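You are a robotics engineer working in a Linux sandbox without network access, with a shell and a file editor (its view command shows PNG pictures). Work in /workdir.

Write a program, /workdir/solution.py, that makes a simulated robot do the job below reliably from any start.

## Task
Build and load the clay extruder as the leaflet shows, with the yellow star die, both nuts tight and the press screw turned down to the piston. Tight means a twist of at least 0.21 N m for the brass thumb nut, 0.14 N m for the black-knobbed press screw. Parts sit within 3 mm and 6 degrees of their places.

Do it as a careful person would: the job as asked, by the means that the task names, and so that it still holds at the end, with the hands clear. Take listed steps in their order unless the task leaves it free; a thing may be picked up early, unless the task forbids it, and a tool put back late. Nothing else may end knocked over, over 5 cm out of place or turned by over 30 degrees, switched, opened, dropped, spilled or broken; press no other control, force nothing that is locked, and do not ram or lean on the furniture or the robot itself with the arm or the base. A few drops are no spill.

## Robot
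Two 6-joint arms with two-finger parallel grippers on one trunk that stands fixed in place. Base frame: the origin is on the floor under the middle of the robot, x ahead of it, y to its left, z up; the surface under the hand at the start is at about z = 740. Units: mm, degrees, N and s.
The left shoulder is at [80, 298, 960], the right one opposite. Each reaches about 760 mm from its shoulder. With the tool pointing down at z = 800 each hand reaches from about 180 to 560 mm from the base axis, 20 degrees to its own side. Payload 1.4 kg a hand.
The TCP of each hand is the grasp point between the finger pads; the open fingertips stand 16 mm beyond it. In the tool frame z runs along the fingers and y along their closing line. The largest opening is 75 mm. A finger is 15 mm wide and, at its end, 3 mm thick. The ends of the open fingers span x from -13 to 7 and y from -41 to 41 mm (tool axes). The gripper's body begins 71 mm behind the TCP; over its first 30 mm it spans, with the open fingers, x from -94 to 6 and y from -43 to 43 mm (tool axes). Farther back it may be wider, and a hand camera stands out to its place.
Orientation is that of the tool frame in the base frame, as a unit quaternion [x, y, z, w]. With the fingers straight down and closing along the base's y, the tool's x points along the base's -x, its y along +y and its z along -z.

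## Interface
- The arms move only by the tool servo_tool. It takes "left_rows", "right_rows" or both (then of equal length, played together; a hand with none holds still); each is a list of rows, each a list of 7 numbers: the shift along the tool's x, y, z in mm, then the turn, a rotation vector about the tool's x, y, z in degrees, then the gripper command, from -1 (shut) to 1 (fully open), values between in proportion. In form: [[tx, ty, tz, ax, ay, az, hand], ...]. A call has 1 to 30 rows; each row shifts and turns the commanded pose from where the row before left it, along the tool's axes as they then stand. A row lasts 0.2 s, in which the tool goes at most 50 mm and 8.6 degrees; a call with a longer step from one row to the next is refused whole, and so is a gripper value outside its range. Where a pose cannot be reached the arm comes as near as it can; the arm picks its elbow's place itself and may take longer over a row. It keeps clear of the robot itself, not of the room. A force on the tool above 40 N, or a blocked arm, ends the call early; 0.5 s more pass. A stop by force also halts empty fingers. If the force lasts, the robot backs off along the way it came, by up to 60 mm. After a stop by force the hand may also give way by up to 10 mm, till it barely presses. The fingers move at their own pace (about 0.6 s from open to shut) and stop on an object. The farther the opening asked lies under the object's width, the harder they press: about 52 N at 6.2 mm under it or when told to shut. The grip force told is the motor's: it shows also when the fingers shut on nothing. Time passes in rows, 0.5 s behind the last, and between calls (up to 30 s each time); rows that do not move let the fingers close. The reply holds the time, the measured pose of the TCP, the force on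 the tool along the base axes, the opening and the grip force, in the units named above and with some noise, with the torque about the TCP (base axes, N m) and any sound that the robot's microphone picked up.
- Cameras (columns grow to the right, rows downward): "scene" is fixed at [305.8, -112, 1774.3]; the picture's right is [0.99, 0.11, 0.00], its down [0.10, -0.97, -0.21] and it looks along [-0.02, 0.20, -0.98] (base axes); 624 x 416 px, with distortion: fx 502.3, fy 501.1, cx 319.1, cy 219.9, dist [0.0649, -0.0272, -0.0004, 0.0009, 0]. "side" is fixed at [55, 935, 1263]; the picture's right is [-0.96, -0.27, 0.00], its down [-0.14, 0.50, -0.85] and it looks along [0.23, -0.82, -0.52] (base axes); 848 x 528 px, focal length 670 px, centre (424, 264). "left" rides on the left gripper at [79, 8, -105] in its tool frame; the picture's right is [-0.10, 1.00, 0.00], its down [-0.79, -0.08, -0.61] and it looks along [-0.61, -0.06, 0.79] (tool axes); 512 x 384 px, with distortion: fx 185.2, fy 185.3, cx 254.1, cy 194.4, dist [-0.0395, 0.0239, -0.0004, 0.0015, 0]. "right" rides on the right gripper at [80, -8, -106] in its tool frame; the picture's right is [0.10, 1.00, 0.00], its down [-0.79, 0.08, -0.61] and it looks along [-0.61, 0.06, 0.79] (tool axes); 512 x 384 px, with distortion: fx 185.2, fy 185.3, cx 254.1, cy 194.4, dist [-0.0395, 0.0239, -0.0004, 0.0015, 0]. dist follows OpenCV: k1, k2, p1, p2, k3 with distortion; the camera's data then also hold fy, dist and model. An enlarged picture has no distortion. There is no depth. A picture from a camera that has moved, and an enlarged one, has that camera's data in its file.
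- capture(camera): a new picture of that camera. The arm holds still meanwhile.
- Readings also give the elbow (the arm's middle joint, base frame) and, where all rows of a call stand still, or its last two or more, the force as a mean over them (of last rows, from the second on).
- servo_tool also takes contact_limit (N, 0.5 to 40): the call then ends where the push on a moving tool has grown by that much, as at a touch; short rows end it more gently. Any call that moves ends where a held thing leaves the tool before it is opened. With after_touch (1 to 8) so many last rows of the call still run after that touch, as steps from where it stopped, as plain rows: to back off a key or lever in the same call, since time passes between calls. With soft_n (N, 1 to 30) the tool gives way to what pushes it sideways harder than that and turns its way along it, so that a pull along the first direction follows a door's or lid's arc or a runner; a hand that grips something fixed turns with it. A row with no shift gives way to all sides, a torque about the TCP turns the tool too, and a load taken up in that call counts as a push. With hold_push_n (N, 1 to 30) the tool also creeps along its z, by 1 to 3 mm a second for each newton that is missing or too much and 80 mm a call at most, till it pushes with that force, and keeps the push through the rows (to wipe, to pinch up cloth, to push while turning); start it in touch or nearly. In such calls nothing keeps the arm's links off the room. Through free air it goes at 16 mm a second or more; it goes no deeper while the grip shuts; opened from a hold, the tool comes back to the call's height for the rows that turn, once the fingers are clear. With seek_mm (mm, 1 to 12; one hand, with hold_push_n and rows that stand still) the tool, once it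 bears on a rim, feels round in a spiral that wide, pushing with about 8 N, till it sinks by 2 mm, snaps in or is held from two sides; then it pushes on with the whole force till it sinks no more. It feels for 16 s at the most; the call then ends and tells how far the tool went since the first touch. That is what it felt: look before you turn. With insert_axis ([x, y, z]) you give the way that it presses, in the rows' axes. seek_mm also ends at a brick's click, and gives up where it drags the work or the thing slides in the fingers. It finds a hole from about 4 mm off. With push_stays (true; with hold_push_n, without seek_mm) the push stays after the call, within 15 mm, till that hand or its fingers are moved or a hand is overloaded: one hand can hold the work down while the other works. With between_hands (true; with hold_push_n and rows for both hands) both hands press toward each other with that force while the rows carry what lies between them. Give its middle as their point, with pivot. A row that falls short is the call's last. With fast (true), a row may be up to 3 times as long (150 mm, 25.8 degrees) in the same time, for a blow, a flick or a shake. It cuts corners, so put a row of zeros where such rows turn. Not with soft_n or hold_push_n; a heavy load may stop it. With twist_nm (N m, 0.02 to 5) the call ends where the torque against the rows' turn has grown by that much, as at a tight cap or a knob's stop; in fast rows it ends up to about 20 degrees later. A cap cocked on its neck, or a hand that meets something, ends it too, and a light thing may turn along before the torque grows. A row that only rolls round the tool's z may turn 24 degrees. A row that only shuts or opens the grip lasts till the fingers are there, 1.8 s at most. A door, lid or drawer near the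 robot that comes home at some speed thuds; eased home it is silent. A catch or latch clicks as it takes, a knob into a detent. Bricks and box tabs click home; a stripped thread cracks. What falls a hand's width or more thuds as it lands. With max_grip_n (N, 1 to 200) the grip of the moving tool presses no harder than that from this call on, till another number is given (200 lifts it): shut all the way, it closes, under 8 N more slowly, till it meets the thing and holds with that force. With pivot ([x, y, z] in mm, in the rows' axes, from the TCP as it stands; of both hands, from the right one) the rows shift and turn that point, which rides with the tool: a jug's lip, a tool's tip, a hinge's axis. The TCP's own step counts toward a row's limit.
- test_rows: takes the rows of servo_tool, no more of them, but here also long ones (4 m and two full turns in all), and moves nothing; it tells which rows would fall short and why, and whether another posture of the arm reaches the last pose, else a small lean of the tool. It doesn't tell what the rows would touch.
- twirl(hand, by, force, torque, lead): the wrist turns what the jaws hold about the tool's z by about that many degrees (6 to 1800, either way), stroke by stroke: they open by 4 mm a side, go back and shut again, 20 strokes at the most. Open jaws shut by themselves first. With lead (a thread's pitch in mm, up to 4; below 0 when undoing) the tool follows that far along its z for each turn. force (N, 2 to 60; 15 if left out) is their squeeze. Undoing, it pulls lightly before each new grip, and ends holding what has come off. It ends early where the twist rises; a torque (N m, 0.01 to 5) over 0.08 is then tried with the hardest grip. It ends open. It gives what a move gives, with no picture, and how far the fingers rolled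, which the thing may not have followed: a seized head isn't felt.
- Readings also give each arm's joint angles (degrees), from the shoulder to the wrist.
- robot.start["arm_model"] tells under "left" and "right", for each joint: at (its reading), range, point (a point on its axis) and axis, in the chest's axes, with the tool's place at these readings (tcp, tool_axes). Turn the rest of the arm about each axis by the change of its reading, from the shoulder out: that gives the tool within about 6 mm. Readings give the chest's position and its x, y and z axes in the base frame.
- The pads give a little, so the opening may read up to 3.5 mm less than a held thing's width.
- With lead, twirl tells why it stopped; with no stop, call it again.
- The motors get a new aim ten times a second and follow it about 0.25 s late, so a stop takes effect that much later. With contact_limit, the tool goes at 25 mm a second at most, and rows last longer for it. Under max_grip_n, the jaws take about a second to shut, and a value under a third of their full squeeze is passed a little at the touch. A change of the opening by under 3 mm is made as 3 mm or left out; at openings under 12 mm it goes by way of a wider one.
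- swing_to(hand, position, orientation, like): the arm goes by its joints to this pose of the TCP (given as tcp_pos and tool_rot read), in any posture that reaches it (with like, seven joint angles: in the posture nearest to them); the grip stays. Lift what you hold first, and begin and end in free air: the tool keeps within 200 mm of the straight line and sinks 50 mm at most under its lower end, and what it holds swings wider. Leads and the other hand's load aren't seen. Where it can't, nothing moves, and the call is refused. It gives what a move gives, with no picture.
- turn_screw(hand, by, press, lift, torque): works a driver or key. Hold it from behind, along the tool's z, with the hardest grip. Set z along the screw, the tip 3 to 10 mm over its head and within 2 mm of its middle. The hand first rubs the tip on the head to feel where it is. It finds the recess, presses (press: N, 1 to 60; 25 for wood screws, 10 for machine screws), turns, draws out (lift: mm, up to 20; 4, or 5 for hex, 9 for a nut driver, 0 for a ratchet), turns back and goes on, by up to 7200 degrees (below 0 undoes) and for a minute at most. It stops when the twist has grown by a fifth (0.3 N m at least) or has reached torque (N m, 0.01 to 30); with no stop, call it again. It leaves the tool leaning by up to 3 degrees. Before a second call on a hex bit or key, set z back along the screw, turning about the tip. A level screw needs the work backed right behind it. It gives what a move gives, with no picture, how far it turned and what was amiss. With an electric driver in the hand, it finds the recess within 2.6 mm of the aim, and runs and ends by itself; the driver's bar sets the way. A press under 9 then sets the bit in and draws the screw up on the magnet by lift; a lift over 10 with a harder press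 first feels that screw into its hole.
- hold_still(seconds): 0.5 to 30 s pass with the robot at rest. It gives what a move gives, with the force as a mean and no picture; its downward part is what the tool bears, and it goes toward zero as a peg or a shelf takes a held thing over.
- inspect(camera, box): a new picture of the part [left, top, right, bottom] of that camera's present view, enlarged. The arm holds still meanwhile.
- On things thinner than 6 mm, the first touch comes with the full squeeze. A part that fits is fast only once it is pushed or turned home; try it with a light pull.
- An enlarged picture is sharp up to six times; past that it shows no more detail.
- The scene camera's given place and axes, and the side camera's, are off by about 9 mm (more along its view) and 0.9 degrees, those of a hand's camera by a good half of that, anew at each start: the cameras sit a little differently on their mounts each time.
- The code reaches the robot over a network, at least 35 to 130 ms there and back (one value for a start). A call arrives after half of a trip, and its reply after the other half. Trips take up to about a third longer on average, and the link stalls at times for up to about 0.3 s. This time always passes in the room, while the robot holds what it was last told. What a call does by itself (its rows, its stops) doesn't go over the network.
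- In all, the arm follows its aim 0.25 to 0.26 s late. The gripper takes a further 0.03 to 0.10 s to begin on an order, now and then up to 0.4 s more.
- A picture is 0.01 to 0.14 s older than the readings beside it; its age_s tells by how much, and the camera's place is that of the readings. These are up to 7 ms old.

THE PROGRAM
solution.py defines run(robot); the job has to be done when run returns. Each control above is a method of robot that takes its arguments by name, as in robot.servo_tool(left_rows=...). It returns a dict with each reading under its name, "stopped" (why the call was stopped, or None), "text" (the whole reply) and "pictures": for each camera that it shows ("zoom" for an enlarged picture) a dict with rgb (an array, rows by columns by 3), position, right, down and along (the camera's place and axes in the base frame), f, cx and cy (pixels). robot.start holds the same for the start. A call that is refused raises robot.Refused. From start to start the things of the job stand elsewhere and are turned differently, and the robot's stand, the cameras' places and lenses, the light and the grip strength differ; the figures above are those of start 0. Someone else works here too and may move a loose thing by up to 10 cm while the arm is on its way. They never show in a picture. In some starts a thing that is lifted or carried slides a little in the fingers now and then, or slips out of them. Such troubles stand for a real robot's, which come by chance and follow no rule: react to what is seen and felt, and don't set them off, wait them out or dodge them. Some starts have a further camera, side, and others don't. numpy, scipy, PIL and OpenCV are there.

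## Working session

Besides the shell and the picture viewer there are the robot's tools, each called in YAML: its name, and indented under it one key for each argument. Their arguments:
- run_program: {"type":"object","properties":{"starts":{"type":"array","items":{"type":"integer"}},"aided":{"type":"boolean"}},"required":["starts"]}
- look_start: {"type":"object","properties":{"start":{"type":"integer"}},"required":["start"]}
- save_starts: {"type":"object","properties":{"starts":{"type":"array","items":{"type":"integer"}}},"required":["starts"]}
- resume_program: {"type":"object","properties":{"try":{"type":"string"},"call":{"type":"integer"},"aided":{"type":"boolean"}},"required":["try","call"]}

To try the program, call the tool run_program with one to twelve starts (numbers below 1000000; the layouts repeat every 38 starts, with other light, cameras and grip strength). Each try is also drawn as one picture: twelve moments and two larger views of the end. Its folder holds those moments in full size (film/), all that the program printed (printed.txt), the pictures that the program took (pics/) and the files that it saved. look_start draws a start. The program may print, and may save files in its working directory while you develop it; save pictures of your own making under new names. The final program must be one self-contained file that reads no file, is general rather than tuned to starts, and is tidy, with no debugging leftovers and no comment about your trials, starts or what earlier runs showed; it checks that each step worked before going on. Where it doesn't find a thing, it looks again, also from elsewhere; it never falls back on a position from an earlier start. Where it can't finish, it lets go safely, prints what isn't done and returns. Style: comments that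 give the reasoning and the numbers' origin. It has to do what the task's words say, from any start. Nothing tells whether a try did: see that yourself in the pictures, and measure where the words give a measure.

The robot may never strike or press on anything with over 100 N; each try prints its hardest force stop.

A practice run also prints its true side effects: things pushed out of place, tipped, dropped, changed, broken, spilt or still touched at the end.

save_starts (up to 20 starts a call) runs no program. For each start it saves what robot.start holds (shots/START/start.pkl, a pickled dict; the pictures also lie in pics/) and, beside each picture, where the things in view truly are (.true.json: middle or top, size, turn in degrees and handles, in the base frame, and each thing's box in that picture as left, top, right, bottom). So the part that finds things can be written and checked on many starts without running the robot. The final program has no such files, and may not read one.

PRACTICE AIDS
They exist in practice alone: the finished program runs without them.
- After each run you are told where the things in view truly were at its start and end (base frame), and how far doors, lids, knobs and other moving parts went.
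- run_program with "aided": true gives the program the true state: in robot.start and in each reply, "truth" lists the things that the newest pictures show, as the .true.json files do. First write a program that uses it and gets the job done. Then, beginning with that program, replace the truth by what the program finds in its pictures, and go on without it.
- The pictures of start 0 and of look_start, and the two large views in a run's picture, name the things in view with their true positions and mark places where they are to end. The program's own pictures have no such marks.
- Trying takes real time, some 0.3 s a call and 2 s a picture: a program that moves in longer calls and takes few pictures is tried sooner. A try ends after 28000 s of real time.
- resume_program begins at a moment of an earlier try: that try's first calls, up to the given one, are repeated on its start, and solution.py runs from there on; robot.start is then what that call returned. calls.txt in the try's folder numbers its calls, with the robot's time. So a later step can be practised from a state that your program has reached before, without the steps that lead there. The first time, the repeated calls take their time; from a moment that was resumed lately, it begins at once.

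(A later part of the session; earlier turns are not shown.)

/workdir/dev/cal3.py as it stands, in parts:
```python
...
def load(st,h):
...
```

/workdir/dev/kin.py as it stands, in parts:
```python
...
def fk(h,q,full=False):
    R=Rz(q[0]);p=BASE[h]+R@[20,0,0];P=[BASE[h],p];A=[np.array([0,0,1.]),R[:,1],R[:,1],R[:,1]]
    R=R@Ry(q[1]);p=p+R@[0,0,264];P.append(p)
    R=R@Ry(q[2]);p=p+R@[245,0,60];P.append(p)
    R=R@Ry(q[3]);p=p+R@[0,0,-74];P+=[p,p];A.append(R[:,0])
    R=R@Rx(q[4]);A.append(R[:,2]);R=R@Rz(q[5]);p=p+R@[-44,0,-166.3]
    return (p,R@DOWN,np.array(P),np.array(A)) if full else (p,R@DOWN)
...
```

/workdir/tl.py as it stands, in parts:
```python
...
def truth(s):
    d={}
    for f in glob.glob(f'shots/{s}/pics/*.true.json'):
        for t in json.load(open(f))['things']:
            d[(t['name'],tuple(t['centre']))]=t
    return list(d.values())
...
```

```bash
cd /workdir/dev && cat cal1.py cal3.py cal4.py cal5.py cal6.py parts0.py parts1.py parts2.py dims.py mont.py plot.py ../tl.py
```

```text
import sys;sys.path.insert(0,'/workdir/dev')
from vis import *;from mont import mont
import pickle,time
np.set_printoptions(precision=2,suppress=True,linewidth=200)
def stand(hx=48,hy=85,t=12,rec=26,dep=2,yr=57,rc=9,zc=42,rr=3.9,H=151.1,bev=.85):
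    s=Shape();s.rect(t,hx,hy,n=30);s.rect(0,hx,hy,n=15,w=.3);s.rect(t,rec,rec,n=10,w=.5);s.solid(box(hx,hy,0,t))
    for y in(-yr,yr):
        s.circle(zc,rc,0,y);s.wall(zc,H-2,rr,0,y,n=20);s.circle(H,rr-bev,0,y);s.solid(cyl(rc-.1,t,zc,0,y));s.solid(cyl(rr-.1,zc,H-1,0,y))
        s.wall(t+5,zc,rc,0,y,w=.3)
    return s
def campri(C,pos,ang):
    # covariance, in the body's twist, of an error of the camera about its own place
    A=np.array([untwist(inv(C)@twist(e*1e-3)@C)/1e-3 for e in np.eye(6)]).T
    return A@np.diag([pos**2]*3+[ang**2]*3)@A.T
ST={0:(383,120),4:(433,70),12:(433,70)}
if __name__=='__main__':
  for st in ST:
    log=pickle.load(open(f'runs/005_start{st}/log.pkl','rb'));S=frame(None,[*ST[st],752]);g=[(stand(),np.eye(4))];ims=[];out=[]
    t=time.time()
    for e in log:
        v=View(e['pic']);C0=inv(v.read)@S;cov=campri(C0,8,3)
        C=search(v,C0,g,cov)[0];C,cv,sc,n=refine(v,C0,g,cov,start=C)
        out.append((C,cv,sc));ims.append(cv2.putText(draw(v,C,g),f'{sc:.2f}',(10,40),0,1.2,(0,255,255),2))
    print(time.time()-t,np.array([o[2] for o in out]))
    pickle.dump(out,open(f'runs/005_start{st}/fit.pkl','wb'))
    if st==0:mont(ims[:6],3,640)
from cal1 import *
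from kin import *
from scipy.optimize import least_squares
def load(st,h):
    log=pickle.load(open(f'runs/005_start{st}/log.pkl','rb'));fit=pickle.load(open(f'runs/005_start{st}/fit.pkl','rb'));S=frame(None,[*ST[st],752])
    D=[];prev=None
    for e,(C,cv,sc) in zip(log,fit):
        if e['h']!=h:continue
        r=e['r'];q=angles(h,r[h+'_joint angles']);v=View(e['pic'])
        T=frame(Rot.from_quat(r[h+'_tool_rot']).as_matrix(),r[h+'_tcp_pos'])
        dq=q-prev if prev is not None else 0*q;prev=q
        D.append(dict(q=q,dq=dq,cam=v.read,mount=inv(T)@v.read,C=C,cv=cv,sc=sc,S=S,qc=ik(h,*e['cmd'])))
    M=twist(np.mean([untwist(d['mount']) for d in D],0))
    for d in D: 
        T=d['cam']@inv(M);d['q']=ik(h,T[:3,3],T[:3,:3])
    return [d for d in D if d['sc']>.62],M
if __name__=='__main__':
  for st in ST:
   for h in('left','right'):
    D,M=load(st,h);E=[]
    for d in D:
        T=d['S']@inv(d['C'])@inv(M);E.append(ik(h,T[:3,3],T[:3,:3])-d['q'])
    E=np.array(E);print(st,h,len(D),'mean',E.mean(0),'sd',E.std(0))
    if st==0 and h=='left':
        for d,e in list(zip(D,E))[:24]:print(d['q'].round(0),np.sign(d['dq']).astype(int),e,'  cmd',d['q']-d['qc'])
from cal3 import *
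def Jcam(h,q,M):
    # columns: twist (in the camera's frame) per degree of joint
    p,R,P,A=fk(h,q,True);T=frame(R,p)@M;Rc=T[:3,:3]
    return np.array([np.r_[Rc.T@np.cross(a,T[:3,3]-o)*np.pi/180,Rc.T@a] for o,a in zip(P,A)]).T
def torque(h,q):
    p,R,P,A=fk(h,q,True)
    m=[(1.3,(P[1]+P[2])/2,2),(1.0,(P[2]+P[3])/2,3),(.45,P[3],3),(.4,P[4],4),(.35,p+R@[-44,0,-130],5),(.6,p+R@[-35,0,-75],6)]
    t=np.zeros(6)
    for w,c,n in m:
        for j in range(n):t[j]+=np.cross(c-P[j],[0,0,-9.81*w])@A[j]/1000
    return t
def model(h,d,M,x,terms):
    dq=x['off'].copy();q=d['q']
    if 'grav' in terms:dq+=x['grav']*d['tq']
    if 'sg' in terms:dq+=x['sg']*np.tanh(d['tq']/.05)
    if 'dir' in terms:dq+=x['dir']*np.sign(d['dq'])
    if 'lin' in terms:dq+=x['lin']*q/57
    if 'sin' in terms:dq+=x['sin']*np.sin(np.radians(q))+x['cos']*np.cos(np.radians(q))
    p,R=fk(h,q+dq);T=frame(R,p)@M
    if 'mount' in terms:T=T@twist(x['mount'])
    if 'base' in terms:B=frame(None,BASE[h]);T=B@twist(x['base'])@inv(B)@T
    return T
SIG=dict(off=[3]*6,grav=[1]*6,sg=[1]*6,dir=[1]*6,lin=[2]*6,sin=[2]*6,cos=[2]*6,mount=[5]*3+[1]*3,base=[3]*3+[1]*3)
def fitm(h,D,M,terms,show=True):
    names=['off']+terms+(['cos'] if 'sin' in terms else [])
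    for d in D:d['tq']=torque(h,d['q']);d['L']=np.linalg.cholesky(np.linalg.inv(d['cv']+np.diag([.2**2]*3+[.05**2]*3))).T
    un=lambda v:{n:v[6*i:6*i+6] for i,n in enumerate(names)}
    sg=np.concatenate([SIG[n] for n in names])
    def res(v): x=un(v);return np.concatenate([d['L']@untwist(inv(d['C'])@inv(model(h,d,M,x,terms))@d['S']) for d in D]+[v/sg])
    s=least_squares(res,np.zeros(len(sg)),loss='soft_l1',f_scale=2,max_nfev=12);x=un(s.x)
    E=np.array([untwist(inv(model(h,d,M,x,terms)@inv(M))@d['S']@inv(d['C'])@inv(M)) for d in D])
    print(' ',terms,f'cost {s.cost/len(D):.1f} tcp err',1.48*np.median(abs(E),0))
    if show:
        for n in names:print('      ',n,x[n])
    return x,E
if __name__=='__main__':
  for st in ST:
    D,M=load(st,'left');print(st)
    for t in([],['mount'],['mount','base'],['mount','grav'],['mount','grav','sg'],['mount','dir'],['mount','sin']):fitm('left',D,M,t,t==['mount'])
    fitm('left',D,M,['mount','base','grav','sg','dir','sin'])
from cal4 import *
def adj(T):
    # twist in T's own frame -> twist in the parent's frame (mm, degrees)
    R,p=T[:3,:3],T[:3,3];K=np.cross(np.eye(3),p)*np.pi/180
    A=np.zeros((6,6));A[:3,:3]=R;A[3:,3:]=R;A[:3,3:]=K@R;return A
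def feats(h,d,M,terms):
    q=d['q'];J=Jcam(h,q,M);p,R=fk(h,q);T=frame(R,p)@M;tq=torque(h,q)
    F={'off':J,'grav':J*tq,'sg':J*np.tanh(tq/.05),'dir':J*np.sign(d['dq']),'lin':J*q/57,'sin':J*np.sin(np.radians(q)),'cos':J*np.cos(np.radians(q)),'sin2':J*np.sin(np.radians(2*q)),'cos2':J*np.cos(np.radians(2*q)),'mount':np.eye(6),'base':adj(inv(T)@frame(None,BASE[h])),'world':adj(inv(T)@d['S']),'dc':J*(q-d['qc'])}
    return np.hstack([F[t] for t in terms])
SIG.update(sin2=[1]*6,cos2=[1]*6,world=[5]*3+[1]*3,dc=[1]*6,mount=[8]*3+[2]*3)
def fit2(h,D,M,terms,show=False):
    sg=np.concatenate([SIG[n] for n in terms]);x=np.zeros(len(sg));A=[feats(h,d,M,terms) for d in D]
    W=[];y0=[]
    for d in D:
        a=adj(d['C']);W.append(np.linalg.inv(a@(d['cv']+np.diag([.1**2]*3+[.03**2]*3))@a.T))
    w=np.ones(len(D))
    for it in range(8):
        Y=[]
        for d,a in zip(D,A):
            xm=x[terms.index('mount')*6:][:6];xo=x[:6]
            p,R=fk(h,d['q']+xo);T=frame(R,p)@M@twist(xm);i=terms.index('mount')*6
            Y.append(untwist(inv(T)@d['S']@inv(d['C']))+a[:,:6]@xo+xm)
        H=np.diag(1/sg**2)+sum(k*a.T@u@a for k,a,u in zip(w,A,W));x=np.linalg.solve(H,sum(k*a.T@u@y for k,a,u,y in zip(w,A,W,Y)))
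        E=np.array([y-a@x for y,a in zip(Y,A)]);c=np.array([e@u@e for e,u in zip(E,W)]);w=1/(1+c/(2*np.median(c)))
    Et=E@adj(M).T;sd=np.sqrt(np.diag(np.linalg.inv(H)))
    print(' ',terms,f'chi {np.median(c):.1f} tcp err',1.48*np.median(abs(Et),0))
    if show:
        for i,n in enumerate(terms):print('      ',n,x[6*i:6*i+6],'+-',sd[6*i:6*i+6])
    return x,E
if __name__=='__main__':
  for st in ST:
    D,M=load(st,'left');print(st)
    b=['off','mount']
    for t in([],['base'],['grav'],['base','grav'],['base','grav','sg'],['base','grav','dir'],['base','grav','dc'],['base','grav','sin','cos']):fit2('left',D,M,b+t,t==['base','grav'])
    fit2('left',D,M,b+['base','grav','sg','dir','sin','cos','sin2','cos2'])
from cal5 import *
for st in ST:
  for h in('left','right'):
    D,M=load(st,h);print(st,h)
    terms=['off','mount','base','grav','dc','dir'];x,E=fit2(h,D,M,terms)
    print('     grav',x[18:24],'dc',x[24:30],'dir',x[30:36]);print('     base',x[12:18],'mount',x[6:12])
    e=np.array([d['q']-d['qc'] for d in D[1:]]);s=np.array([np.sign(d['dq']) for d in D[1:]]);tq=np.array([torque(h,d['q']) for d in D[1:]])
    o=[]
    for j in range(6):
        A=np.c_[s[:,j],np.ones(len(s))];c=np.linalg.lstsq(A,e[:,j],rcond=None)[0];o.append([*c,np.std(e[:,j]-A@c)])
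    print('     lag,bias,sd',*np.array(o).T)
from cal5 import *
from dims import bundle
import json,glob
def tile(h=13,a=25,b=1):
    s=Shape();s.rect(h-.3,a-b,a-b,n=14);s.rect(.5,a-.3,a-.3,n=8,w=.4);s.solid(box(a-1.5,a-1.5,.5,h-.5));return s
def holder(hx=72,hy=29,h=12,xr=57,rh=5,rc=24,dc=4,rt=16):
    s=Shape();s.rect(h,hx,hy,n=24);s.rect(0,hx,hy,n=12,w=.4);s.circle(h,rc);s.circle(h-dc,rc,w=.4);s.circle(h-dc,rt,n=48);s.circle(0,rt,n=48,w=.4)
    for x in(-xr,xr):s.circle(h,rh,x)
    s.solid(box(hx,hy,0,h),cyl(rc,h-dc,h),cyl(rt,0,h-dc));return s
def puck(r=23,h=13,c=1,ch=1,rb=None):
    s=Shape();s.circle(h,r-c,n=48);s.circle(h-ch,r,n=48,w=.5);s.circle(ch,r,n=48,w=.5);s.wall(ch,h-ch,r);s.solid(cyl(r,ch,h-ch));s.solid(cyl(r-c,h-ch,h));return s
def tube(r=27.5,h=60,ri=20.5,z0=None,z1=None,rb=None):
    s=Shape();s.circle(h,r,n=48);s.circle(h,ri,n=48);s.wall(0,h,r,n=14);s.solid(cyl(r,0,h),cyl(ri,0,h))
    if z0 is None:s.circle(0,r,w=.4)
    else:s.circle(z0,rb,n=48);s.circle(z1,rb,n=48)
    return s
def yoke(hx=72,hy=18,h=12,xr=57,rh=5,rb=12,hb=15,ri=6):
    s=Shape();s.rect(h,hx,hy,n=24);s.rect(0,hx,hy,n=12,w=.4);s.circle(hb,rb,n=30);s.circle(h,rb,n=30,w=.5);s.circle(hb,ri,n=20)
    for x in(-xr,xr):s.circle(h,rh,x)
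    s.solid(box(hx,hy,0,h));s.solid(cyl(rb,h,hb));return s
def nut(r=14.6,h=15,z=4,ri=4):
    s=Shape();s.circle(h,r,n=48);s.circle(z,r,n=48,w=.5);s.circle(h,ri,n=20);s.wall(z,h,r,n=4);s.solid(cyl(r,z,h));return s
def block(hx=30,hy=30,h=30,ri=6):
    s=Shape();s.rect(h,hx,hy,n=14);s.rect(0,hx,hy,n=14,w=.5);s.circle(h,ri,n=20);s.solid(box(hx,hy,0,h))
    for i in(-1,1):
        for j in(-1,1):s.line((i*hx,j*hy,0),(i*hx,j*hy,h),6)
    return s
terms=['off','mount','base','grav'];CAL={}
for h in('left','right'):
    D,M=load(0,h);CAL[h]=(fit2(h,D,M,terms)[0],M)
def truecam(e):
    h=e['h'];x,M=CAL[h];v=View(e['pic']);T=v.read@inv(M);q=ik(h,T[:3,3],T[:3,:3])
    p,R=fk(h,q+x[:6]+x[18:24]*torque(h,q));B=frame(None,BASE[h])
    return v,B@twist(x[12:18])@inv(B)@frame(R,p)@M@twist(x[6:12])
log=pickle.load(open('runs/006_start0/log.pkl','rb'))
sidelog=pickle.load(open('runs/004_start0/log.pkl','rb'))
# side camera from the stand and the board
def board():
    s=Shape();s.rect(0,150,380,-45);return s
v=View(pickle.load(open('shots/0/start.pkl','rb'))['pictures']['side']);S=frame(None,[383,120,752]);g=[(stand(),np.eye(4)),(board(),np.eye(4))];C0=inv(v.read)@S;cov=campri(C0,9,1)
C,_,sc,_=refine(v,C0,g,cov,start=search(v,C0,g,cov)[0]);SIDE=S@inv(C);print('side',sc,untwist(inv(v.read)@SIDE))
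if __name__=='__main__':
  ims=[]
  for name,make,d,side,P in(('white',tile,dict(h=13,a=25,b=1),[],None),('silver',holder,dict(hx=72,hy=29,h=12,xr=57,rh=5,rc=24,dc=4,rt=16),['holder'],None),('yellow',puck,dict(r=23,h=13,c=1,ch=1),['stand'],None),
      ('alum',tube,dict(r=27.5,h=60,ri=20.5,z0=3,z1=9,rb=27.5),['barrel'],None),('terra',puck,dict(r=19,h=40,c=3,ch=4),[],None),('black p',puck,dict(r=19.5,h=24,c=2,ch=3),['pist'],None),('steel',tube,dict(r=8,h=74,ri=4.5),['pist'],None),
      ('red y',yoke,dict(hx=72,hy=18,h=12,xr=57,rh=5,rb=12,hb=15,ri=6),['yoke'],None),('brass',nut,dict(r=14.6,h=15,z=4,ri=4),['yoke'],None),('red y',block,dict(hx=30,hy=30,h=30,ri=6),['screw'],frame(None,[428,-95,752]))):
    items=[];es=[e for e in log if e['tag'].startswith(name)]
    place=lambda t:P if P is not None else frame(Rz(t['yaw']),[*t['centre'][:2],752])
    for e in es:
        v,T=truecam(e);items.append(dict(view=v,C0=inv(T)@place(e['truth'])))
    for e in sidelog:
        if e['tag'] in side:items.append(dict(view=View(e['pic']),C0=inv(SIDE)@place(es[-1 if name=='steel' else 0]['truth'])))
    for e in items:
        e['cov']=np.diag(np.square([2.5,2.5,.5,.2,.2,1] if P is None else [10,10,.5,.2,.2,1]));e['C']=search(e['view'],e['C0'],[(make(**d),np.eye(4))],e['cov'])[0]
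    print(name);d=bundle(make,d,[k for k in d if (k,name)!=('b','white')],items,16,wide=(5,3))
    if P is not None:print([(e['C0']@np.eye(4),untwist(inv(e['C0'])@e['C']))[1] for e in items])
    ims+=[draw(e['view'],e['C'],[(make(**d),np.eye(4))],k=1) for e in (items[-2:] if side else items[-1:])]
  mont(ims,4,500)
from parts0 import *
def knob_r(a,R,dr): return R-dr*(1-np.cos(6*a))/2
def screw(L=72,hk=16,R=22,dr=3,rs=5.5,rt=4,c=1.5):
    s=Shape();a=np.arange(72)*2*np.pi/72
    for z,k,w in((L,c,1),(L-hk,0,1),(L-c,0,.3)):
        f=lambda a:np.c_[(knob_r(a,R,dr)-k)*np.cos(a),(knob_r(a,R,dr)-k)*np.sin(a),0*a+z]
        t=f(a+.01)-f(a);s.P.append(f(a));s.T.append(t/np.linalg.norm(t,axis=1)[:,None]);s.W.append(np.full(72,w))
    s.wall(2,L-hk,rs,n=20);s.circle(0,rt);s.solid(cyl(R-dr-c,L-hk,L));s.solid(cyl(rs-1,0,L-hk));return s
if __name__=='__main__':
  ims=[]
  for name,make,d,side in(('alum',tube,dict(r=27,h=60,ri=20.5,z0=3,z1=9,rb=27.5),['barrel']),('brass',nut,dict(r=14.6,h=15,z=4,ri=4),['yoke']),('black-k',screw,dict(L=72,hk=16,R=22,dr=3,rs=5.5,rt=4,c=1.5),['screw'])):
    items=[];es=[e for e in log if e['tag'].startswith(name)]
    place=lambda t:frame(Rz(t['yaw']),[*t['centre'][:2],752]) if make is not screw else frame(Rz(ang)@Ry(74),t['centre'])@frame(None,[0,0,-36])
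    ang=-2
    for e in es:
        v,T=truecam(e);items.append(dict(view=v,C0=inv(T)@place(e['truth'])))
    for e in sidelog:
        if e['tag'] in side:items.append(dict(view=View(e['pic']),C0=inv(SIDE)@place(es[0]['truth'])))
    for e in items:
        e['cov']=np.diag(np.square([2.5,2.5,.7,.2,.2,1] if make is not screw else [3,3,3,3,3,20]));e['C']=search(e['view'],e['C0'],[(make(**d),np.eye(4))],e['cov'],N=4000)[0]
    print(name);d=bundle(make,d,[k for k in d],items,20,wide=(4,3))
    ims+=[draw(e['view'],e['C'],[(make(**d),np.eye(4))],k=2) for e in items[-3:]]
  mont(ims,3,660)
from parts1 import *
d=dict(L=72,hk=16,R=22,dr=3,rs=5.5,rt=4,c=1.5);es=[e for e in log if e['tag'].startswith('black-k')];items=[]
for e in es:
    v,T=truecam(e);items.append(dict(view=v,W=inv(T)))
items+=[dict(view=View(e['pic']),W=inv(SIDE)) for e in sidelog if e['tag']=='screw']
for e in items:
    best=[]
    for ang in(30,40,50,60):
        C0=e['W']@frame(Rz(ang)@Ry(74),[529,-16,755])@frame(None,[0,0,-36]);cov=np.diag(np.square([4,4,3,3,3,20]));g=[(screw(**d),np.eye(4))]
        C,_,sc,_=refine(e['view'],C0,g,cov,start=search(e['view'],C0,g,cov,N=3000)[0]);best.append((sc,ang,C0,C))
    sc,ang,e['C0'],e['C']=max(best,key=lambda b:b[0]);e['cov']=cov;print(sc,ang)
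d=bundle(screw,d,[k for k in d if k!='L'],items,20,wide=(4,3))
for e in items:print(inv(e['W'])@e['C'])
mont([draw(e['view'],e['C'],[(screw(**d),np.eye(4))],k=2) for e in items],3,660)
from vis import *
def bundle(make,dims,free,items,iters=8,verbose=True,wide=(3,2)):
    """items: list of dict(view,C0,cov,C,others)"""
    dims=dict(dims)
    for it in range(iters):
        A=np.eye(len(free))*.05;b=np.zeros(len(free));g=[(make(**dims),np.eye(4))];scs=[]
        gs=[make(**dict(dims,**{k:dims[k]+.01})) for k in free];upd=[]
        for e in items:
            v=e['view'];sc=wide if it<iters//2 else (1.5,1)
            out=refine(v,e['C0'],g,e['cov'],e.get('others',()),start=e['C'],scales=sc,ret=True)
            if np.isscalar(out[3]):continue
            C,cv,s,(keep,uo,n,w)=out;e['C']=C;e['score']=s;scs.append(s)
            eye=inv(C)[:3,3];P=g[0][0].edges(eye)[0][keep];u=v.project(apply(C,P));r=((uo-u)*n).sum(1)
            J=jac(v,C,P,u,n);D=np.array([((v.project(apply(C,x.edges(eye)[0][keep]))-u)*n).sum(1)/.01 for x in gs]).T
            H=J.T@(J*w[:,None])/4+np.linalg.inv(e['cov']);B=J.T@(D*w[:,None])/4;K=np.linalg.solve(H,B)
            A+=D.T@(D*w[:,None])/4-B.T@K;b+=D.T@(w*r)/4;upd.append((e,K))
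        d=np.clip(np.linalg.solve(A+.02*np.diag(np.diag(A)),b),-.3,.3)
        for e,K in upd:e['C']=e['C']@twist(-K@d)
        for k,x in zip(free,d):dims[k]+=x
        if verbose and it>=iters-2:print(f'{np.mean(scs):.3f}',' '.join(f'{k}={dims[k]:.2f}' for k in free))
    return dims
import sys,cv2,numpy as np
def mont(ims,cols,w=None,out='/tmp/m.png'):
    ims=[cv2.imread(i) if isinstance(i,str) else i for i in ims]
    w=w or max(i.shape[1] for i in ims)
    ims=[cv2.resize(i,(w,int(i.shape[0]*w/i.shape[1])),interpolation=cv2.INTER_AREA) if i.shape[1]!=w else i for i in ims]
    h=max(i.shape[0] for i in ims)
    ims=[np.pad(i,((0,h-i.shape[0]),(0,0),(0,0))) for i in ims]
    while len(ims)%cols: ims.append(np.zeros_like(ims[0]))
    cv2.imwrite(out,np.vstack([np.hstack(ims[i:i+cols]) for i in range(0,len(ims),cols)]))
if __name__=='__main__':
    mont(sys.argv[3:],int(sys.argv[1]),int(sys.argv[2]) or None)
import cv2,numpy as np
def plot(series,w=950,h=260,title='',ylim=None):
    im=np.full((h,w,3),255,np.uint8);lo,hi=ylim or (min(np.min(s) for s in series),max(np.max(s) for s in series));n=max(len(s) for s in series)
    for s,c in zip(series,[(200,0,0),(0,0,220),(0,150,0),(0,150,200),(150,0,150),(0,0,0)]):
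        P=np.c_[np.arange(len(s))*(w-10)/n+5,h-10-(np.array(s)-lo)/(hi-lo+1e-9)*(h-20)].astype(np.int32);cv2.polylines(im,[P],False,c,1,cv2.LINE_AA)
        for p in P:cv2.circle(im,tuple(p),1,c,-1)
    cv2.putText(im,f'{title} {lo:.2f}..{hi:.2f}',(5,15),0,.5,(0,0,0));return im
import json,glob,pickle,sys
import numpy as np
def truth(s):
    d={}
    for f in glob.glob(f'shots/{s}/pics/*.true.json'):
        for t in json.load(open(f))['things']:
            d[(t['name'],tuple(t['centre']))]=t
    return list(d.values())
if __name__=='__main__':
  names={}
  for s in range(20):
    for t in truth(s):
        names.setdefault(t['name'],[]).append((s,t))
  for n,l in names.items():
    print(n, l[0][1]['size'])
    print('  '+'; '.join(f"{s}:{[int(v) for v in t['centre']]} y{int(t['yaw'])}"+(f" T{t['tilt']}" if t.get('tilt') else '') for s,t in l))
```

View /workdir/start0/pics/000_scene.png

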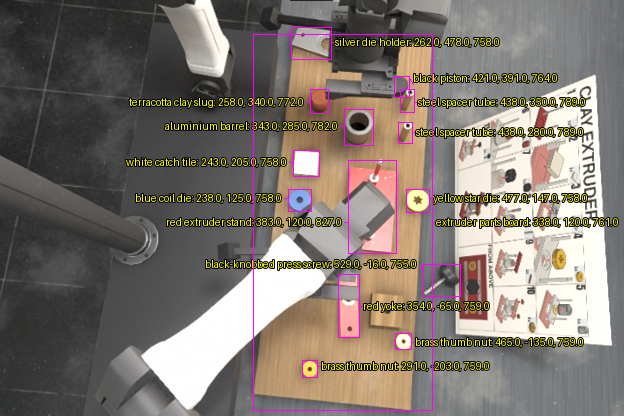

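View /workdir/start0/pics/000_side.png

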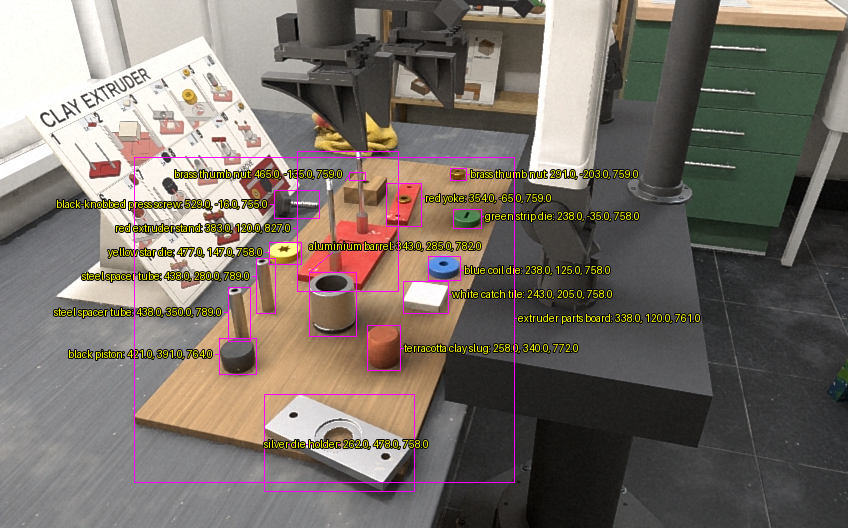

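```bash
cd /workdir && cat > /tmp/t.py <<'E'
import sys;sys.path.insert(0,'/workdir')
from tl import truth
import numpy as np
for s in range(20):
    T=truth(s);S=[t for t in T if 'stand' in t['name']][0]['centre']
    print(s,S[:2],' '.join(f"{t['name'].split()[-1][:4] if 'die' not in t['name'].split()[-1] else t['name'][:3]}({int(t['centre'][0]-S[0])},{int(t['centre'][1]-S[1])},{int(t['centre'][2]-752)}{' T%d'%t['tilt'] if t.get('tilt') else ''}{' y%d'%t['yaw'] if t['name'].split()[-1] in('holder','yoke','tile') else ''})" for t in sorted(T,key=lambda t:t['name']) if not any(k in t['name'] for k in('stand','board','tube','blue','green','shirt'))))
E
python3 /tmp/t.py; cat runs/008_start4/calls.txt | head -5; cat solution.py
```

```text
0 [383.0, 120.0] barr(-40,165,30) pist(38,271,12) scre(146,-136,3 T74) nut(-92,-323,7) nut(82,-255,7) yoke(-29,-185,7 y97) hold(-121,358,6 y166) slug(-125,220,20) tile(-140,85,6 y-90) yel(94,27,6)
1 [483.0, 20.0] barr(-4,179,30) pist(37,309,12) scre(129,-87,3 T74) nut(-119,-391,-2 T24) nut(-162,-326,7) yoke(-60,-215,7 y-90) hold(-104,299,6 y34) slug(-53,411,8) tile(-163,108,6 y-124) yel(-132,-74,6)
2 [483.0, 120.0] barr(-40,165,30) pist(-65,286,12) scre(10,-238,15 T74) nut(-174,-379,7) nut(-180,-245,7) yoke(-74,-176,7 y-77) hold(-165,290,6 y109) slug(89,332,20) tile(-157,100,6 y-178) yel(-145,-75,6)
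3 [433.0, 70.0] barr(-142,148,30) pist(131,254,0) scre(38,-138,15 T74) nut(40,-309,7) nut(-114,-365,7) yoke(-85,-198,7 y-89) hold(-118,391,5 T8 y-107) slug(8,269,20) tile(-134,-72,6 y-83) yel(103,-19,6)
4 [433.0, 70.0] barr(-40,165,30) pist(-66,347,12) scre(104,-75,9 T62) nut(3,-270,7) nut(-160,-294,7) yoke(-11,-160,7 y-158) hold(-145,246,6 y83) slug(127,291,8) tile(-140,85,6 y-90) yel(97,90,6)
5 [533.0, 70.0] barr(-84,167,30) pist(-43,419,0) scre(74,-134,15 T74) nut(33,-312,7) nut(88,-263,7) yoke(-28,-184,7 y93) hold(-156,289,6 y140) slug(-38,319,20) tile(-155,85,6 y1) yel(-122,-75,6)
1 1.9 s servo_tool
2 2.6 s servo_tool
3 3.4 s servo_tool
4 4.1 s servo_tool
5 4.9 s servo_tool
import sys;sys.path.insert(0,'/workdir/dev')
from base0 import *
import kin
from kin import ik,fk,ok,Rz,Ry,Rx
def tl(yaw=0,tilt=0,side=0): return Rz(yaw)@Rx(side)@Ry(-tilt)@DOWN
def run(robot):
    L=Arm(robot,'left');log=[]
    for p,R in(([430,120,960],tl(-20,10)),):
        L.go(p,R);q0=ik('left',np.array(p,float),R);q=q0.copy()
        def step(dq,n=1,tag=''):
            nonlocal q
            q=q+dq;p,R=fk('left',q);L.go(p,R)
            log.append((tag,q.copy(),ik('left',*pose(L.r,'left')),kin.angles('left',L.r['left_joint angles']),L.r['left_ft_force'],L.r['left_ft_torque']))
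        for st,n in((.08,24),(.25,10)):
            for sg in(1,-1,-1,1):
                for k in range(n):step(sg*st*np.array([.5,1,-1,1,1,1]),tag=st)
    pickle.dump(log,open('log.pkl','wb'))Traceback (most recent call last):
  File "/tmp/t.py", line 5, in <module>
    T=truth(s);S=[t for t in T if 'stand' in t['name']][0]['centre']
                 ~~~~~~~~~~~~~~~~~~~~~~~~~~~~~~~~~~~~~~^^^
IndexError: list index out of range
```

```bash
cd /workdir && ls runs/004_start0/pics runs/007_start0/pics runs/003_start0/pics | head -80; python3 -c "
import pickle
s=pickle.load(open('shots/0/start.pkl','rb'));print([k for k in s]);print(s['text'][:1500])"
```

```text
runs/003_start0/pics:
000_left.json
000_left.png
000_right.json
000_right.png
000_scene.json
000_scene.png
000_side.json
000_side.png

runs/004_start0/pics:
000_left.json
000_left.png
000_right.json
000_right.png
000_scene.json
000_scene.png
000_side.json
000_side.png
003_zoom.json
003_zoom.png
005_zoom.json
005_zoom.png
006_zoom.json
006_zoom.png
007_zoom.json
007_zoom.png
008_zoom.json
008_zoom.png
009_zoom.json
009_zoom.png
011_left.json
011_left.png
013_left.json
013_left.png

runs/007_start0/pics:
000_left.json
000_left.png
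000_right.json
000_right.png
000_scene.json
000_scene.png
000_side.json
000_side.png
005_zoom.json
005_zoom.png
006_zoom.json
006_zoom.png
009_zoom.json
009_zoom.png
010_zoom.json
010_zoom.png
014_zoom.json
014_zoom.png
015_zoom.json
015_zoom.png
018_zoom.json
018_zoom.png
019_zoom.json
019_zoom.png
['stopped', 'text', 'time_s', 'left_tcp_pos', 'left_tool_rot', 'left_ft_force', 'left_ft_torque', 'left_grip_width', 'left_grasp_force', 'left_joint angles', 'left_elbow', 'right_tcp_pos', 'right_tool_rot', 'right_ft_force', 'right_ft_torque', 'right_grip_width', 'right_grasp_force', 'right_joint angles', 'right_elbow', 'chest position', 'chest axes', 'pictures', 'arm_model']
time_s: 0.0
left_tcp_pos: [284.0, 278.1, 1019.1]
left_tool_rot: [0.001, 1.0, 0.004, 0.006]
left_ft_force: [0.0, -0.2, 0.2]
left_ft_torque: [0.02, 0.02, -0.02]
left_grip_width: 75.0
left_grasp_force: 0.1
left_joint angles: [5.1, -0.8, 0.0, 96.4, 83.7, 90.6, 5.0]
left_elbow: [76.0, 299.1, 1224.0]
right_tcp_pos: [266.8, -26.8, 975.6]
right_tool_rot: [-0.004, 1.0, -0.006, -0.01]
right_ft_force: [-0.6, 0.0, 0.1]
right_ft_torque: [0.01, -0.03, 0.01]
right_grip_width: 75.0
right_grasp_force: 0.0
right_joint angles: [47.3, 23.3, 0.0, 77.6, 80.4, 89.6, 46.9]
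right_elbow: [145.0, -208.0, 1201.7]
chest position: [-0.0, 0.0, 960.1]
chest axes: [[1.0, 0.0004, 0.0], [-0.0004, 1.0, 0.0], [0.0, 0.0, 1.0]]
```

```bash
cd /workdir && cat > /tmp/t.py <<'E'
import sys;sys.path.insert(0,'/workdir')
from tl import truth
import numpy as np
for s in range(6,20):
    T=truth(s);S=[t for t in T if 'stand' in t['name']]
    S=S[0]['centre'] if S else np.array([t for t in T if 'board' in t['name']][0]['centre'])+[45,0,0]
    print(s,list(map(int,S[:2])),' '.join(f"{t['name'].split()[-1][:4] if 'die' not in t['name'].split()[-1] else t['name'][:3]}({int(t['centre'][0]-S[0])},{int(t['centre'][1]-S[1])},{int(t['centre'][2]-752)}{' T%d'%t['tilt'] if t.get('tilt') else ''}{' y%d'%t['yaw'] if t['name'].split()[-1] in('holder','yoke','tile') else ''})" for t in sorted(T,key=lambda t:t['name']) if not any(k in t['name'] for k in('stand','board','tube','blue','green','shirt'))))
E
python3 /tmp/t.py; python3 dev/mont.py 4 500 $(for i in 1 2 3 4 5 6 7 8 9 10 11 12; do ls shots/$i/pics/*scene.png; done)
```

```text
Traceback (most recent call last):
  File "/tmp/t.py", line 6, in <module>
    S=S[0]['centre'] if S else np.array([t for t in T if 'board' in t['name']][0]['centre'])+[45,0,0]
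                                        ~~~~~~~~~~~~~~~~~~~~~~~~~~~~~~~~~~~~~~^^^
IndexError: list index out of range
```

View /tmp/m.png

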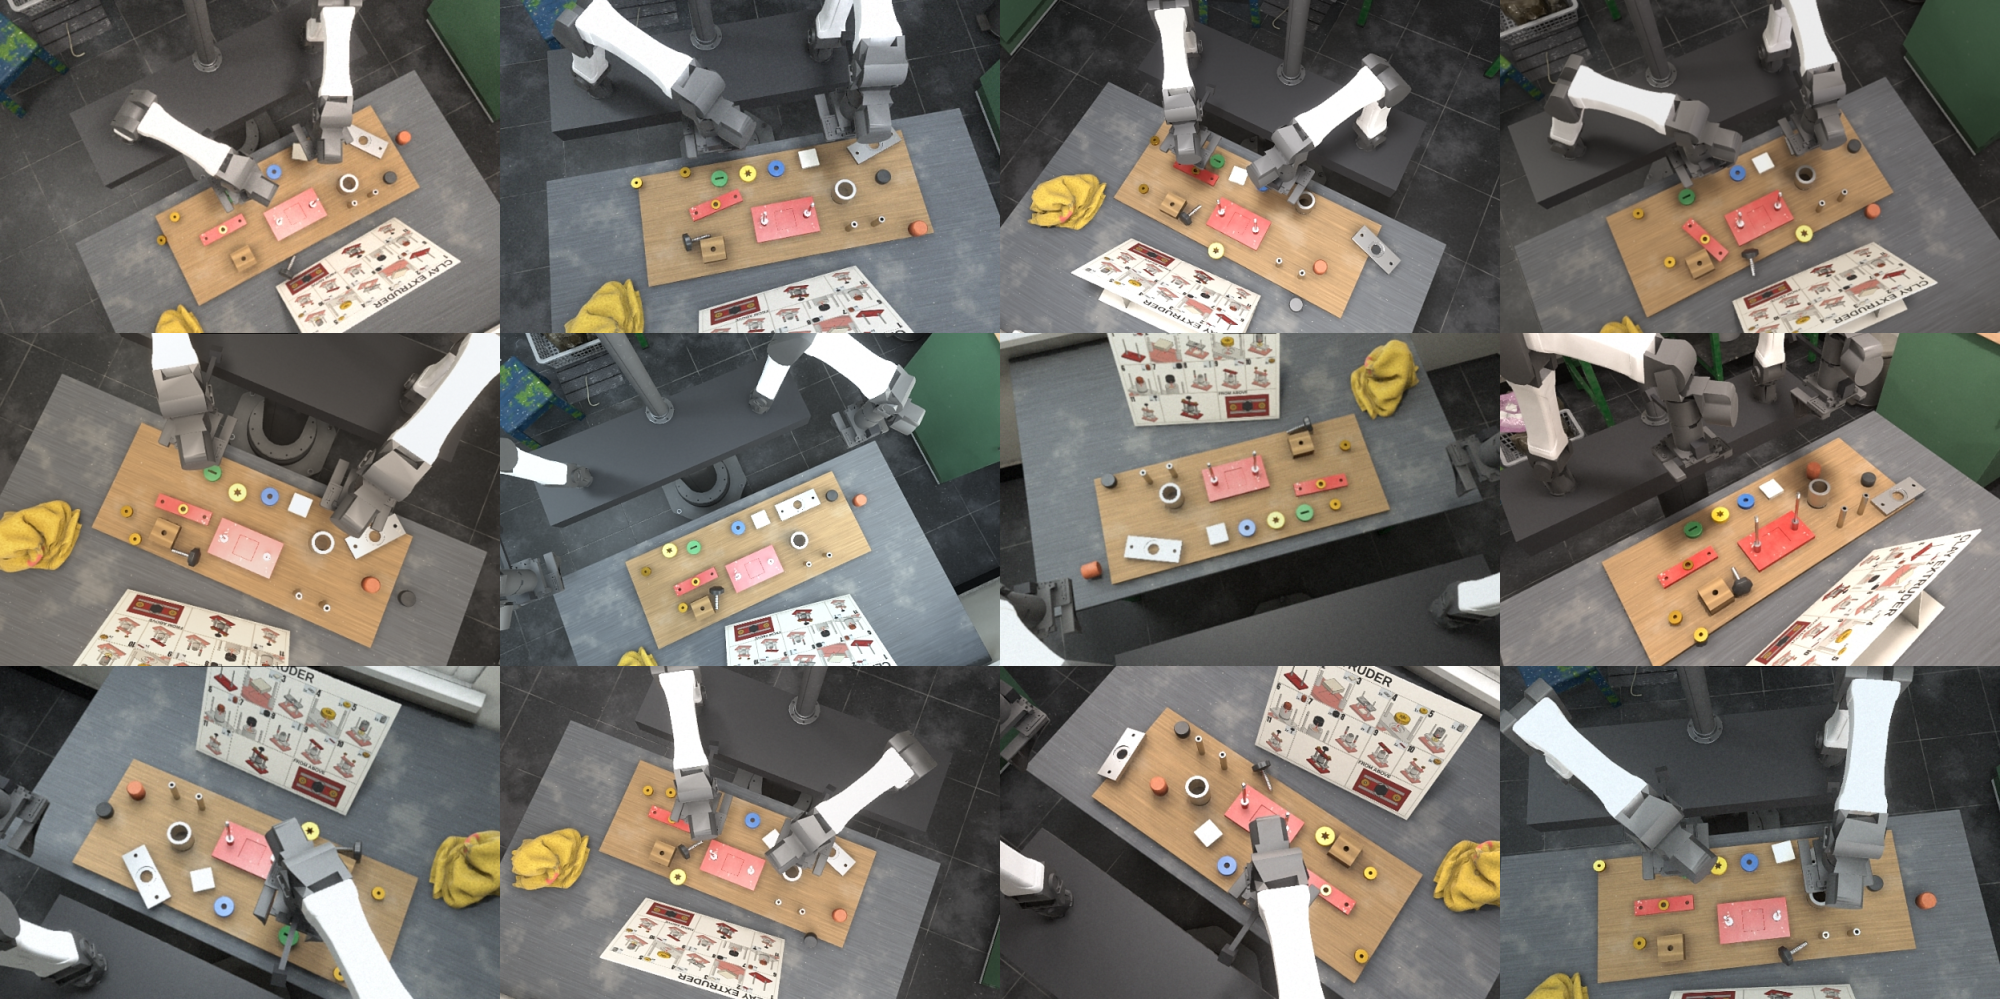

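```bash
cd /workdir && cat > /tmp/t.py <<'E'
import sys;sys.path.insert(0,'/workdir/dev')
from kin import *
import pickle
np.set_printoptions(precision=3,suppress=True,linewidth=200)
log=pickle.load(open('runs/008_start4/log.pkl','rb'))
E=[];Tq=[]
for tag,qc,qa,qj,F,M in log:
    p,R,P,A=fk('left',qa,True)
    Tq.append([(np.cross(a,p-o)/1000)@F+a@M for o,a in zip(P,A)]);E.append(qc-(qa+qj)/2)
E=np.array(E);Tq=np.array(Tq)
for j in range(6):
    A=np.c_[E[:,j],np.ones(len(E))];c=np.linalg.lstsq(A,Tq[:,j],rcond=None)[0];print(j,c,np.std(Tq[:,j]-A@c),np.corrcoef(E[:,j],Tq[:,j])[0,1],Tq[:,j].min(),Tq[:,j].max())
print(np.std([l[2]-l[3] for l in log],0))
log=pickle.load(open('runs/006_start0/log.pkl','rb'))
e=log[3];print({k:v for k,v in e['pic'].items() if k!='rgb'});print(e['r']);print(e['r2'])
log=pickle.load(open('runs/005_start0/log.pkl','rb'))
e=log[3];print({k:v for k,v in e['pic'].items() if k!='rgb'})
E
python3 /tmp/t.py; cat runs/007_start0/pics/005_zoom.json; cat start0/pics/000_left.json
```

```text
0 [-0.421  0.014] 0.22948042460772172 -0.35452709566897855 -0.78701 0.5191699999999999
1 [0.177 0.087] 0.33252836570437017 0.3700295540025305 -0.9625056967565119 1.2449097156456206
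2 [-0.889 -0.047] 0.591900572419531 -0.5202629159324152 -1.8641979474168306 2.0450611171678323
3 [ 0.766 -0.009] 0.44097833621924687 0.5705177038159174 -1.4129216876704775 1.3277772077885164
4 [-0.106 -0.001] 0.09116196751557717 -0.5192862711494722 -0.3230925517659708 0.26504797723887163
5 [-0.026 -0.002] 0.032645035403998164 -0.2966979995297981 -0.0955199638702767 0.07933214887357878
[0.039 0.062 0.1   0.085 0.055 0.055]
{'position': array([  55.,  935., 1263.]), 'right': array([-0.964, -0.267,  0.   ]), 'down': array([-0.139,  0.502, -0.854]), 'along': array([ 0.228, -0.823, -0.521]), 'f': 3864.7, 'cx': 859.5, 'cy': 970.7, 'age_s': 0.06}
{'stopped': None, 'text': "time_s: 8.8\nleft_tcp_pos: [300.2, 328.3, 998.5]\nleft_tool_rot: [0.183, 0.978, -0.079, -0.052]\nleft_ft_force: [-1.6, 0.0, -0.4]\nleft_mean force: [-0.8, 0.0, -0.58]\nleft_ft_torque: [-0.01, -0.05, 0.03]\nleft_grip_width: 75.0\nleft_grasp_force: 0.0\nleft_joint angles: [-6.5, 9.5, 0.0, 91.7, 87.2, 83.2, -28.3]\nleft_elbow: [123.1, 307.0, 1220.0]\nright_tcp_pos: [248.3, -419.2, 997.6]\nright_tool_rot: [0.003, 1.0, -0.005, -0.003]\nright_ft_force: [-1.5, 0.9, -1.1]\nright_mean force: [-1.24, 1.25, -0.99]\nright_ft_torque: [-0.07, -0.04, -0.03]\nright_grip_width: 75.0\nright_grasp_force: 0.1\nright_joint angles: [-26.7, -2.3, 0.0, 102.9, 79.4, 90.7, -26.3]\nright_elbow: [67.8, -303.9, 1223.9]\nleft joints allow a turn about the tool's z of: [60.0, -130.0]\nchest position: [-0.0, 0.0, 960.1]\nchest axes: [[1.0, 0.0, 0.0], [0.0, 1.0, 0.0], [0.0, 0.0, 1.0]]", 'time_s': 8.8, 'left_tcp_pos': [300.2, 328.3, 998.5], 'left_tool_rot': [0.183, 0.978, -0.079, -0.052], 'left_ft_force': [-1.6, 0.0, -0.4], 'left_mean force': [-0.8, 0.0, -0.58], 'left_ft_torque': [-0.01, -0.05, 0.03], 'left_grip_width': 75.0, 'left_grasp_force':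 0.0, 'left_joint angles': [-6.5, 9.5, 0.0, 91.7, 87.2, 83.2, -28.3], 'left_elbow': [123.1, 307.0, 1220.0], 'right_tcp_pos': [248.3, -419.2, 997.6], 'right_tool_rot': [0.003, 1.0, -0.005, -0.003], 'right_ft_force': [-1.5, 0.9, -1.1], 'right_mean force': [-1.24, 1.25, -0.99], 'right_ft_torque': [-0.07, -0.04, -0.03], 'right_grip_width': 75.0, 'right_grasp_force': 0.1, 'right_joint angles': [-26.7, -2.3, 0.0, 102.9, 79.4, 90.7, -26.3], 'right_elbow': [67.8, -303.9, 1223.9], "left joints allow a turn about the tool's z of": [60.0, -130.0], 'chest position': [-0.0, 0.0, 960.1], 'chest axes': [[1.0, 0.0, 0.0], [0.0, 1.0, 0.0], [0.0, 0.0, 1.0]], 'truth': [{'name': 'white catch tile', 'centre': [243.0, 205.0, 758.0], 'size': [50.0, 50.0, 13.0], 'yaw': -90.0, 'tilt': 0, 'foot_top_z': [752.0, 765.0]}, {'name': 'silver die holder', 'centre': [262.0, 478.0, 758.0], 'size': [144.0, 58.0, 12.0], 'yaw': 166.0, 'tilt': 0, 'foot_top_z': [752.0, 764.0]}, {'name': 'yellow star die', 'centre': [477.0, 147.0, 758.0], 'size': [46.0, 46.0, 13.0], 'yaw': -162.0, 'tilt': 0, 'foot_top_z': [752.0, 765.0]}, {'name': 'aluminium barrel', 'centre': [343.0, 285.0, 782.0], 'size': [55.0, 55.0, 60.0], 'yaw': -90.0, 'tilt': 0, 'foot_top_z': [752.0, 812.0]}, {'name': 'terracotta clay slug', 'centre': [258.0, 340.0, 772.0], 'size': [38.0, 38.0, 40.0], 'yaw': -169.0, 'tilt': 0, 'foot_top_z': [752.0, 792.0]}, {'name': 'black piston', 'centre': [421.0, 391.0, 764.0], 'size': [39.0, 39.0, 24.0], 'yaw': -174.0, 'tilt': 0, 'foot_top_z': [752.0, 776.0]}, {'name': 'steel spacer tube', 'centre': [438.0, 280.0, 789.0], 'size': [16.0, 16.0, 74.0], 'yaw': -90.0, 'tilt': 0, 'foot_top_z': [752.0, 826.0]}, {'name': 'steel spacer tube', 'centre': [438.0, 350.0, 789.0], 'size': [16.0, 16.0, 74.0], 'yaw': -90.0, 'tilt': 0,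 'foot_top_z': [752.0, 826.0]}, {'name': 'red yoke', 'centre': [354.0, -65.0, 759.0], 'size': [144.0, 36.0, 15.0], 'yaw': 97.0, 'tilt': 0, 'foot_top_z': [752.0, 767.0]}, {'name': 'brass thumb nut', 'centre': [291.0, -203.0, 759.0], 'size': [30.0, 30.0, 15.0], 'yaw': 71.0, 'tilt': 0, 'foot_top_z': [752.0, 767.0]}, {'name': 'brass thumb nut', 'centre': [465.0, -135.0, 759.0], 'size': [30.0, 30.0, 15.0], 'yaw': -75.0, 'tilt': 0, 'foot_top_z': [752.0, 767.0]}, {'name': 'black-knobbed press screw', 'centre': [529.0, -16.0, 755.0], 'size': [44.0, 44.0, 72.0], 'yaw': -2.0, 'tilt': 74, 'foot_top_z': [719.0, 791.0]}, {'name': 'blue coil die', 'centre': [238.0, 125.0, 758.0], 'size': [46.0, 46.0, 13.0], 'yaw': -90.0, 'tilt': 0, 'foot_top_z': [752.0, 765.0]}, {'name': 'red extruder stand', 'centre': [383.0, 120.0, 827.0], 'size': [170.0, 96.0, 151.0], 'yaw': -90.0, 'tilt': 0, 'foot_top_z': [752.0, 903.0]}, {'name': 'extruder parts board', 'centre': [338.0, 120.0, 761.0], 'size': [760.0, 300.0, 42.0], 'yaw': -90.0, 'tilt': 0, 'foot_top_z': [740.0, 782.0]}, {'name': 'yellow t-shirt', 'centre': [567.0, -375.0, 775.0], 'corners': [[459.0, -307.0, 744.0], [539.0, -475.0, 746.0], [669.0, -438.0, 747.0], [605.0, -290.0, 750.0]], 'top_z': 868.0, 'own_corners': [[487.0, -370.0, 742.0], [562.0, -352.0, 741.0], [584.0, -473.0, 741.0], [506.0, -302.0, 743.0]], 'lies_open': 0.17, 'neck': [659.0, -427.0, 742.0]}]}
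{'stopped': None, 'text': '5.77 times; it has an f, cx and cy of its own', '5.77 times; it has an f, cx and cy of its own': '', 'truth': [{'name': 'white catch tile', 'centre': [243.0, 205.0, 758.0], 'size': [50.0, 50.0, 13.0], 'yaw': -90.0, 'tilt': 0, 'foot_top_z': [752.0, 765.0]}, {'name': 'silver die holder', 'centre': [262.0, 478.0, 758.0], 'size': [144.0, 58.0, 12.0], 'yaw': 166.0, 'tilt': 0, 'foot_top_z': [752.0, 764.0]}, {'name': 'yellow star die', 'centre': [477.0, 147.0, 758.0], 'size': [46.0, 46.0, 13.0], 'yaw': -162.0, 'tilt': 0, 'foot_top_z': [752.0, 765.0]}, {'name': 'aluminium barrel', 'centre': [343.0, 285.0, 782.0], 'size': [55.0, 55.0, 60.0], 'yaw': -90.0, 'tilt': 0, 'foot_top_z': [752.0, 812.0]}, {'name': 'terracotta clay slug', 'centre': [258.0, 340.0, 772.0], 'size': [38.0, 38.0, 40.0], 'yaw': -169.0, 'tilt': 0, 'foot_top_z': [752.0, 792.0]}, {'name': 'black piston', 'centre': [421.0, 391.0, 764.0], 'size': [39.0, 39.0, 24.0], 'yaw': -174.0, 'tilt': 0, 'foot_top_z': [752.0, 776.0]}, {'name': 'steel spacer tube', 'centre': [438.0, 280.0, 789.0], 'size': [16.0, 16.0, 74.0], 'yaw': -90.0, 'tilt': 0, 'foot_top_z': [752.0, 826.0]}, {'name': 'steel spacer tube', 'centre': [438.0, 350.0, 789.0], 'size': [16.0, 16.0, 74.0], 'yaw': -90.0, 'tilt': 0, 'foot_top_z': [752.0, 826.0]}, {'name': 'red yoke', 'centre': [354.0, -65.0, 759.0], 'size': [144.0, 36.0, 15.0], 'yaw': 97.0, 'tilt': 0, 'foot_top_z': [752.0, 767.0]}, {'name': 'brass thumb nut', 'centre': [291.0, -203.0, 759.0], 'size': [30.0, 30.0, 15.0], 'yaw': 71.0, 'tilt': 0, 'foot_top_z': [752.0, 767.0]}, {'name': 'brass thumb nut', 'centre': [465.0, -135.0, 759.0], 'size': [30.0, 30.0, 15.0], 'yaw': -75.0, 'tilt': 0, 'foot_top_z': [752.0, 767.0]}, {'name': 'black-knobbed press screw', 'centre': [529.0, -16.0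, 755.0], 'size': [44.0, 44.0, 72.0], 'yaw': -2.0, 'tilt': 74, 'foot_top_z': [719.0, 791.0]}, {'name': 'blue coil die', 'centre': [238.0, 125.0, 758.0], 'size': [46.0, 46.0, 13.0], 'yaw': -90.0, 'tilt': 0, 'foot_top_z': [752.0, 765.0]}, {'name': 'red extruder stand', 'centre': [383.0, 120.0, 827.0], 'size': [170.0, 96.0, 151.0], 'yaw': -90.0, 'tilt': 0, 'foot_top_z': [752.0, 903.0]}, {'name': 'extruder parts board', 'centre': [338.0, 120.0, 761.0], 'size': [760.0, 300.0, 42.0], 'yaw': -90.0, 'tilt': 0, 'foot_top_z': [740.0, 782.0]}, {'name': 'yellow t-shirt', 'centre': [567.0, -375.0, 775.0], 'corners': [[459.0, -307.0, 744.0], [539.0, -475.0, 746.0], [669.0, -438.0, 747.0], [605.0, -290.0, 750.0]], 'top_z': 868.0, 'own_corners': [[487.0, -370.0, 742.0], [562.0, -352.0, 741.0], [584.0, -473.0, 741.0], [506.0, -302.0, 743.0]], 'lies_open': 0.17, 'neck': [659.0, -427.0, 742.0]}]}
{'position': array([ 200.4,  103.2, 1049.3]), 'right': array([-0.635,  0.773,  0.002]), 'down': array([0.445, 0.363, 0.819]), 'along': array([ 0.632,  0.521, -0.574]), 'f': 413.9, 'cx': 415.3, 'cy': 385.6, 'age_s': 0.041}
{"position": [55.0, 935.0, 1263.0], "right": [-0.9636, -0.2674, 0.0], "down": [-0.1393, 0.502, -0.8536], "along": [0.2282, -0.8225, -0.521], "f": 1385.6, "cx": 744.6, "cy": 358.1, "age_s": 0.116}{"position": [203.3, 285.0, 1123.3], "right": [0.0982, 0.9951, 0.0119], "down": [0.7791, -0.0843, 0.6212], "along": [0.6192, -0.0517, -0.7835], "f": 185.2, "cx": 254.1, "cy": 194.4, "fy": 185.3, "dist": [-0.0395, 0.0239, -0.0004, 0.0015, 0], "model": "radial", "age_s": 0.026}
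```

```bash
cd /workdir && python3 dev/mont.py 3 660 runs/007_start0/pics/0{05,06,09,10,14,15}_zoom.png
```

```text
(no output)
```

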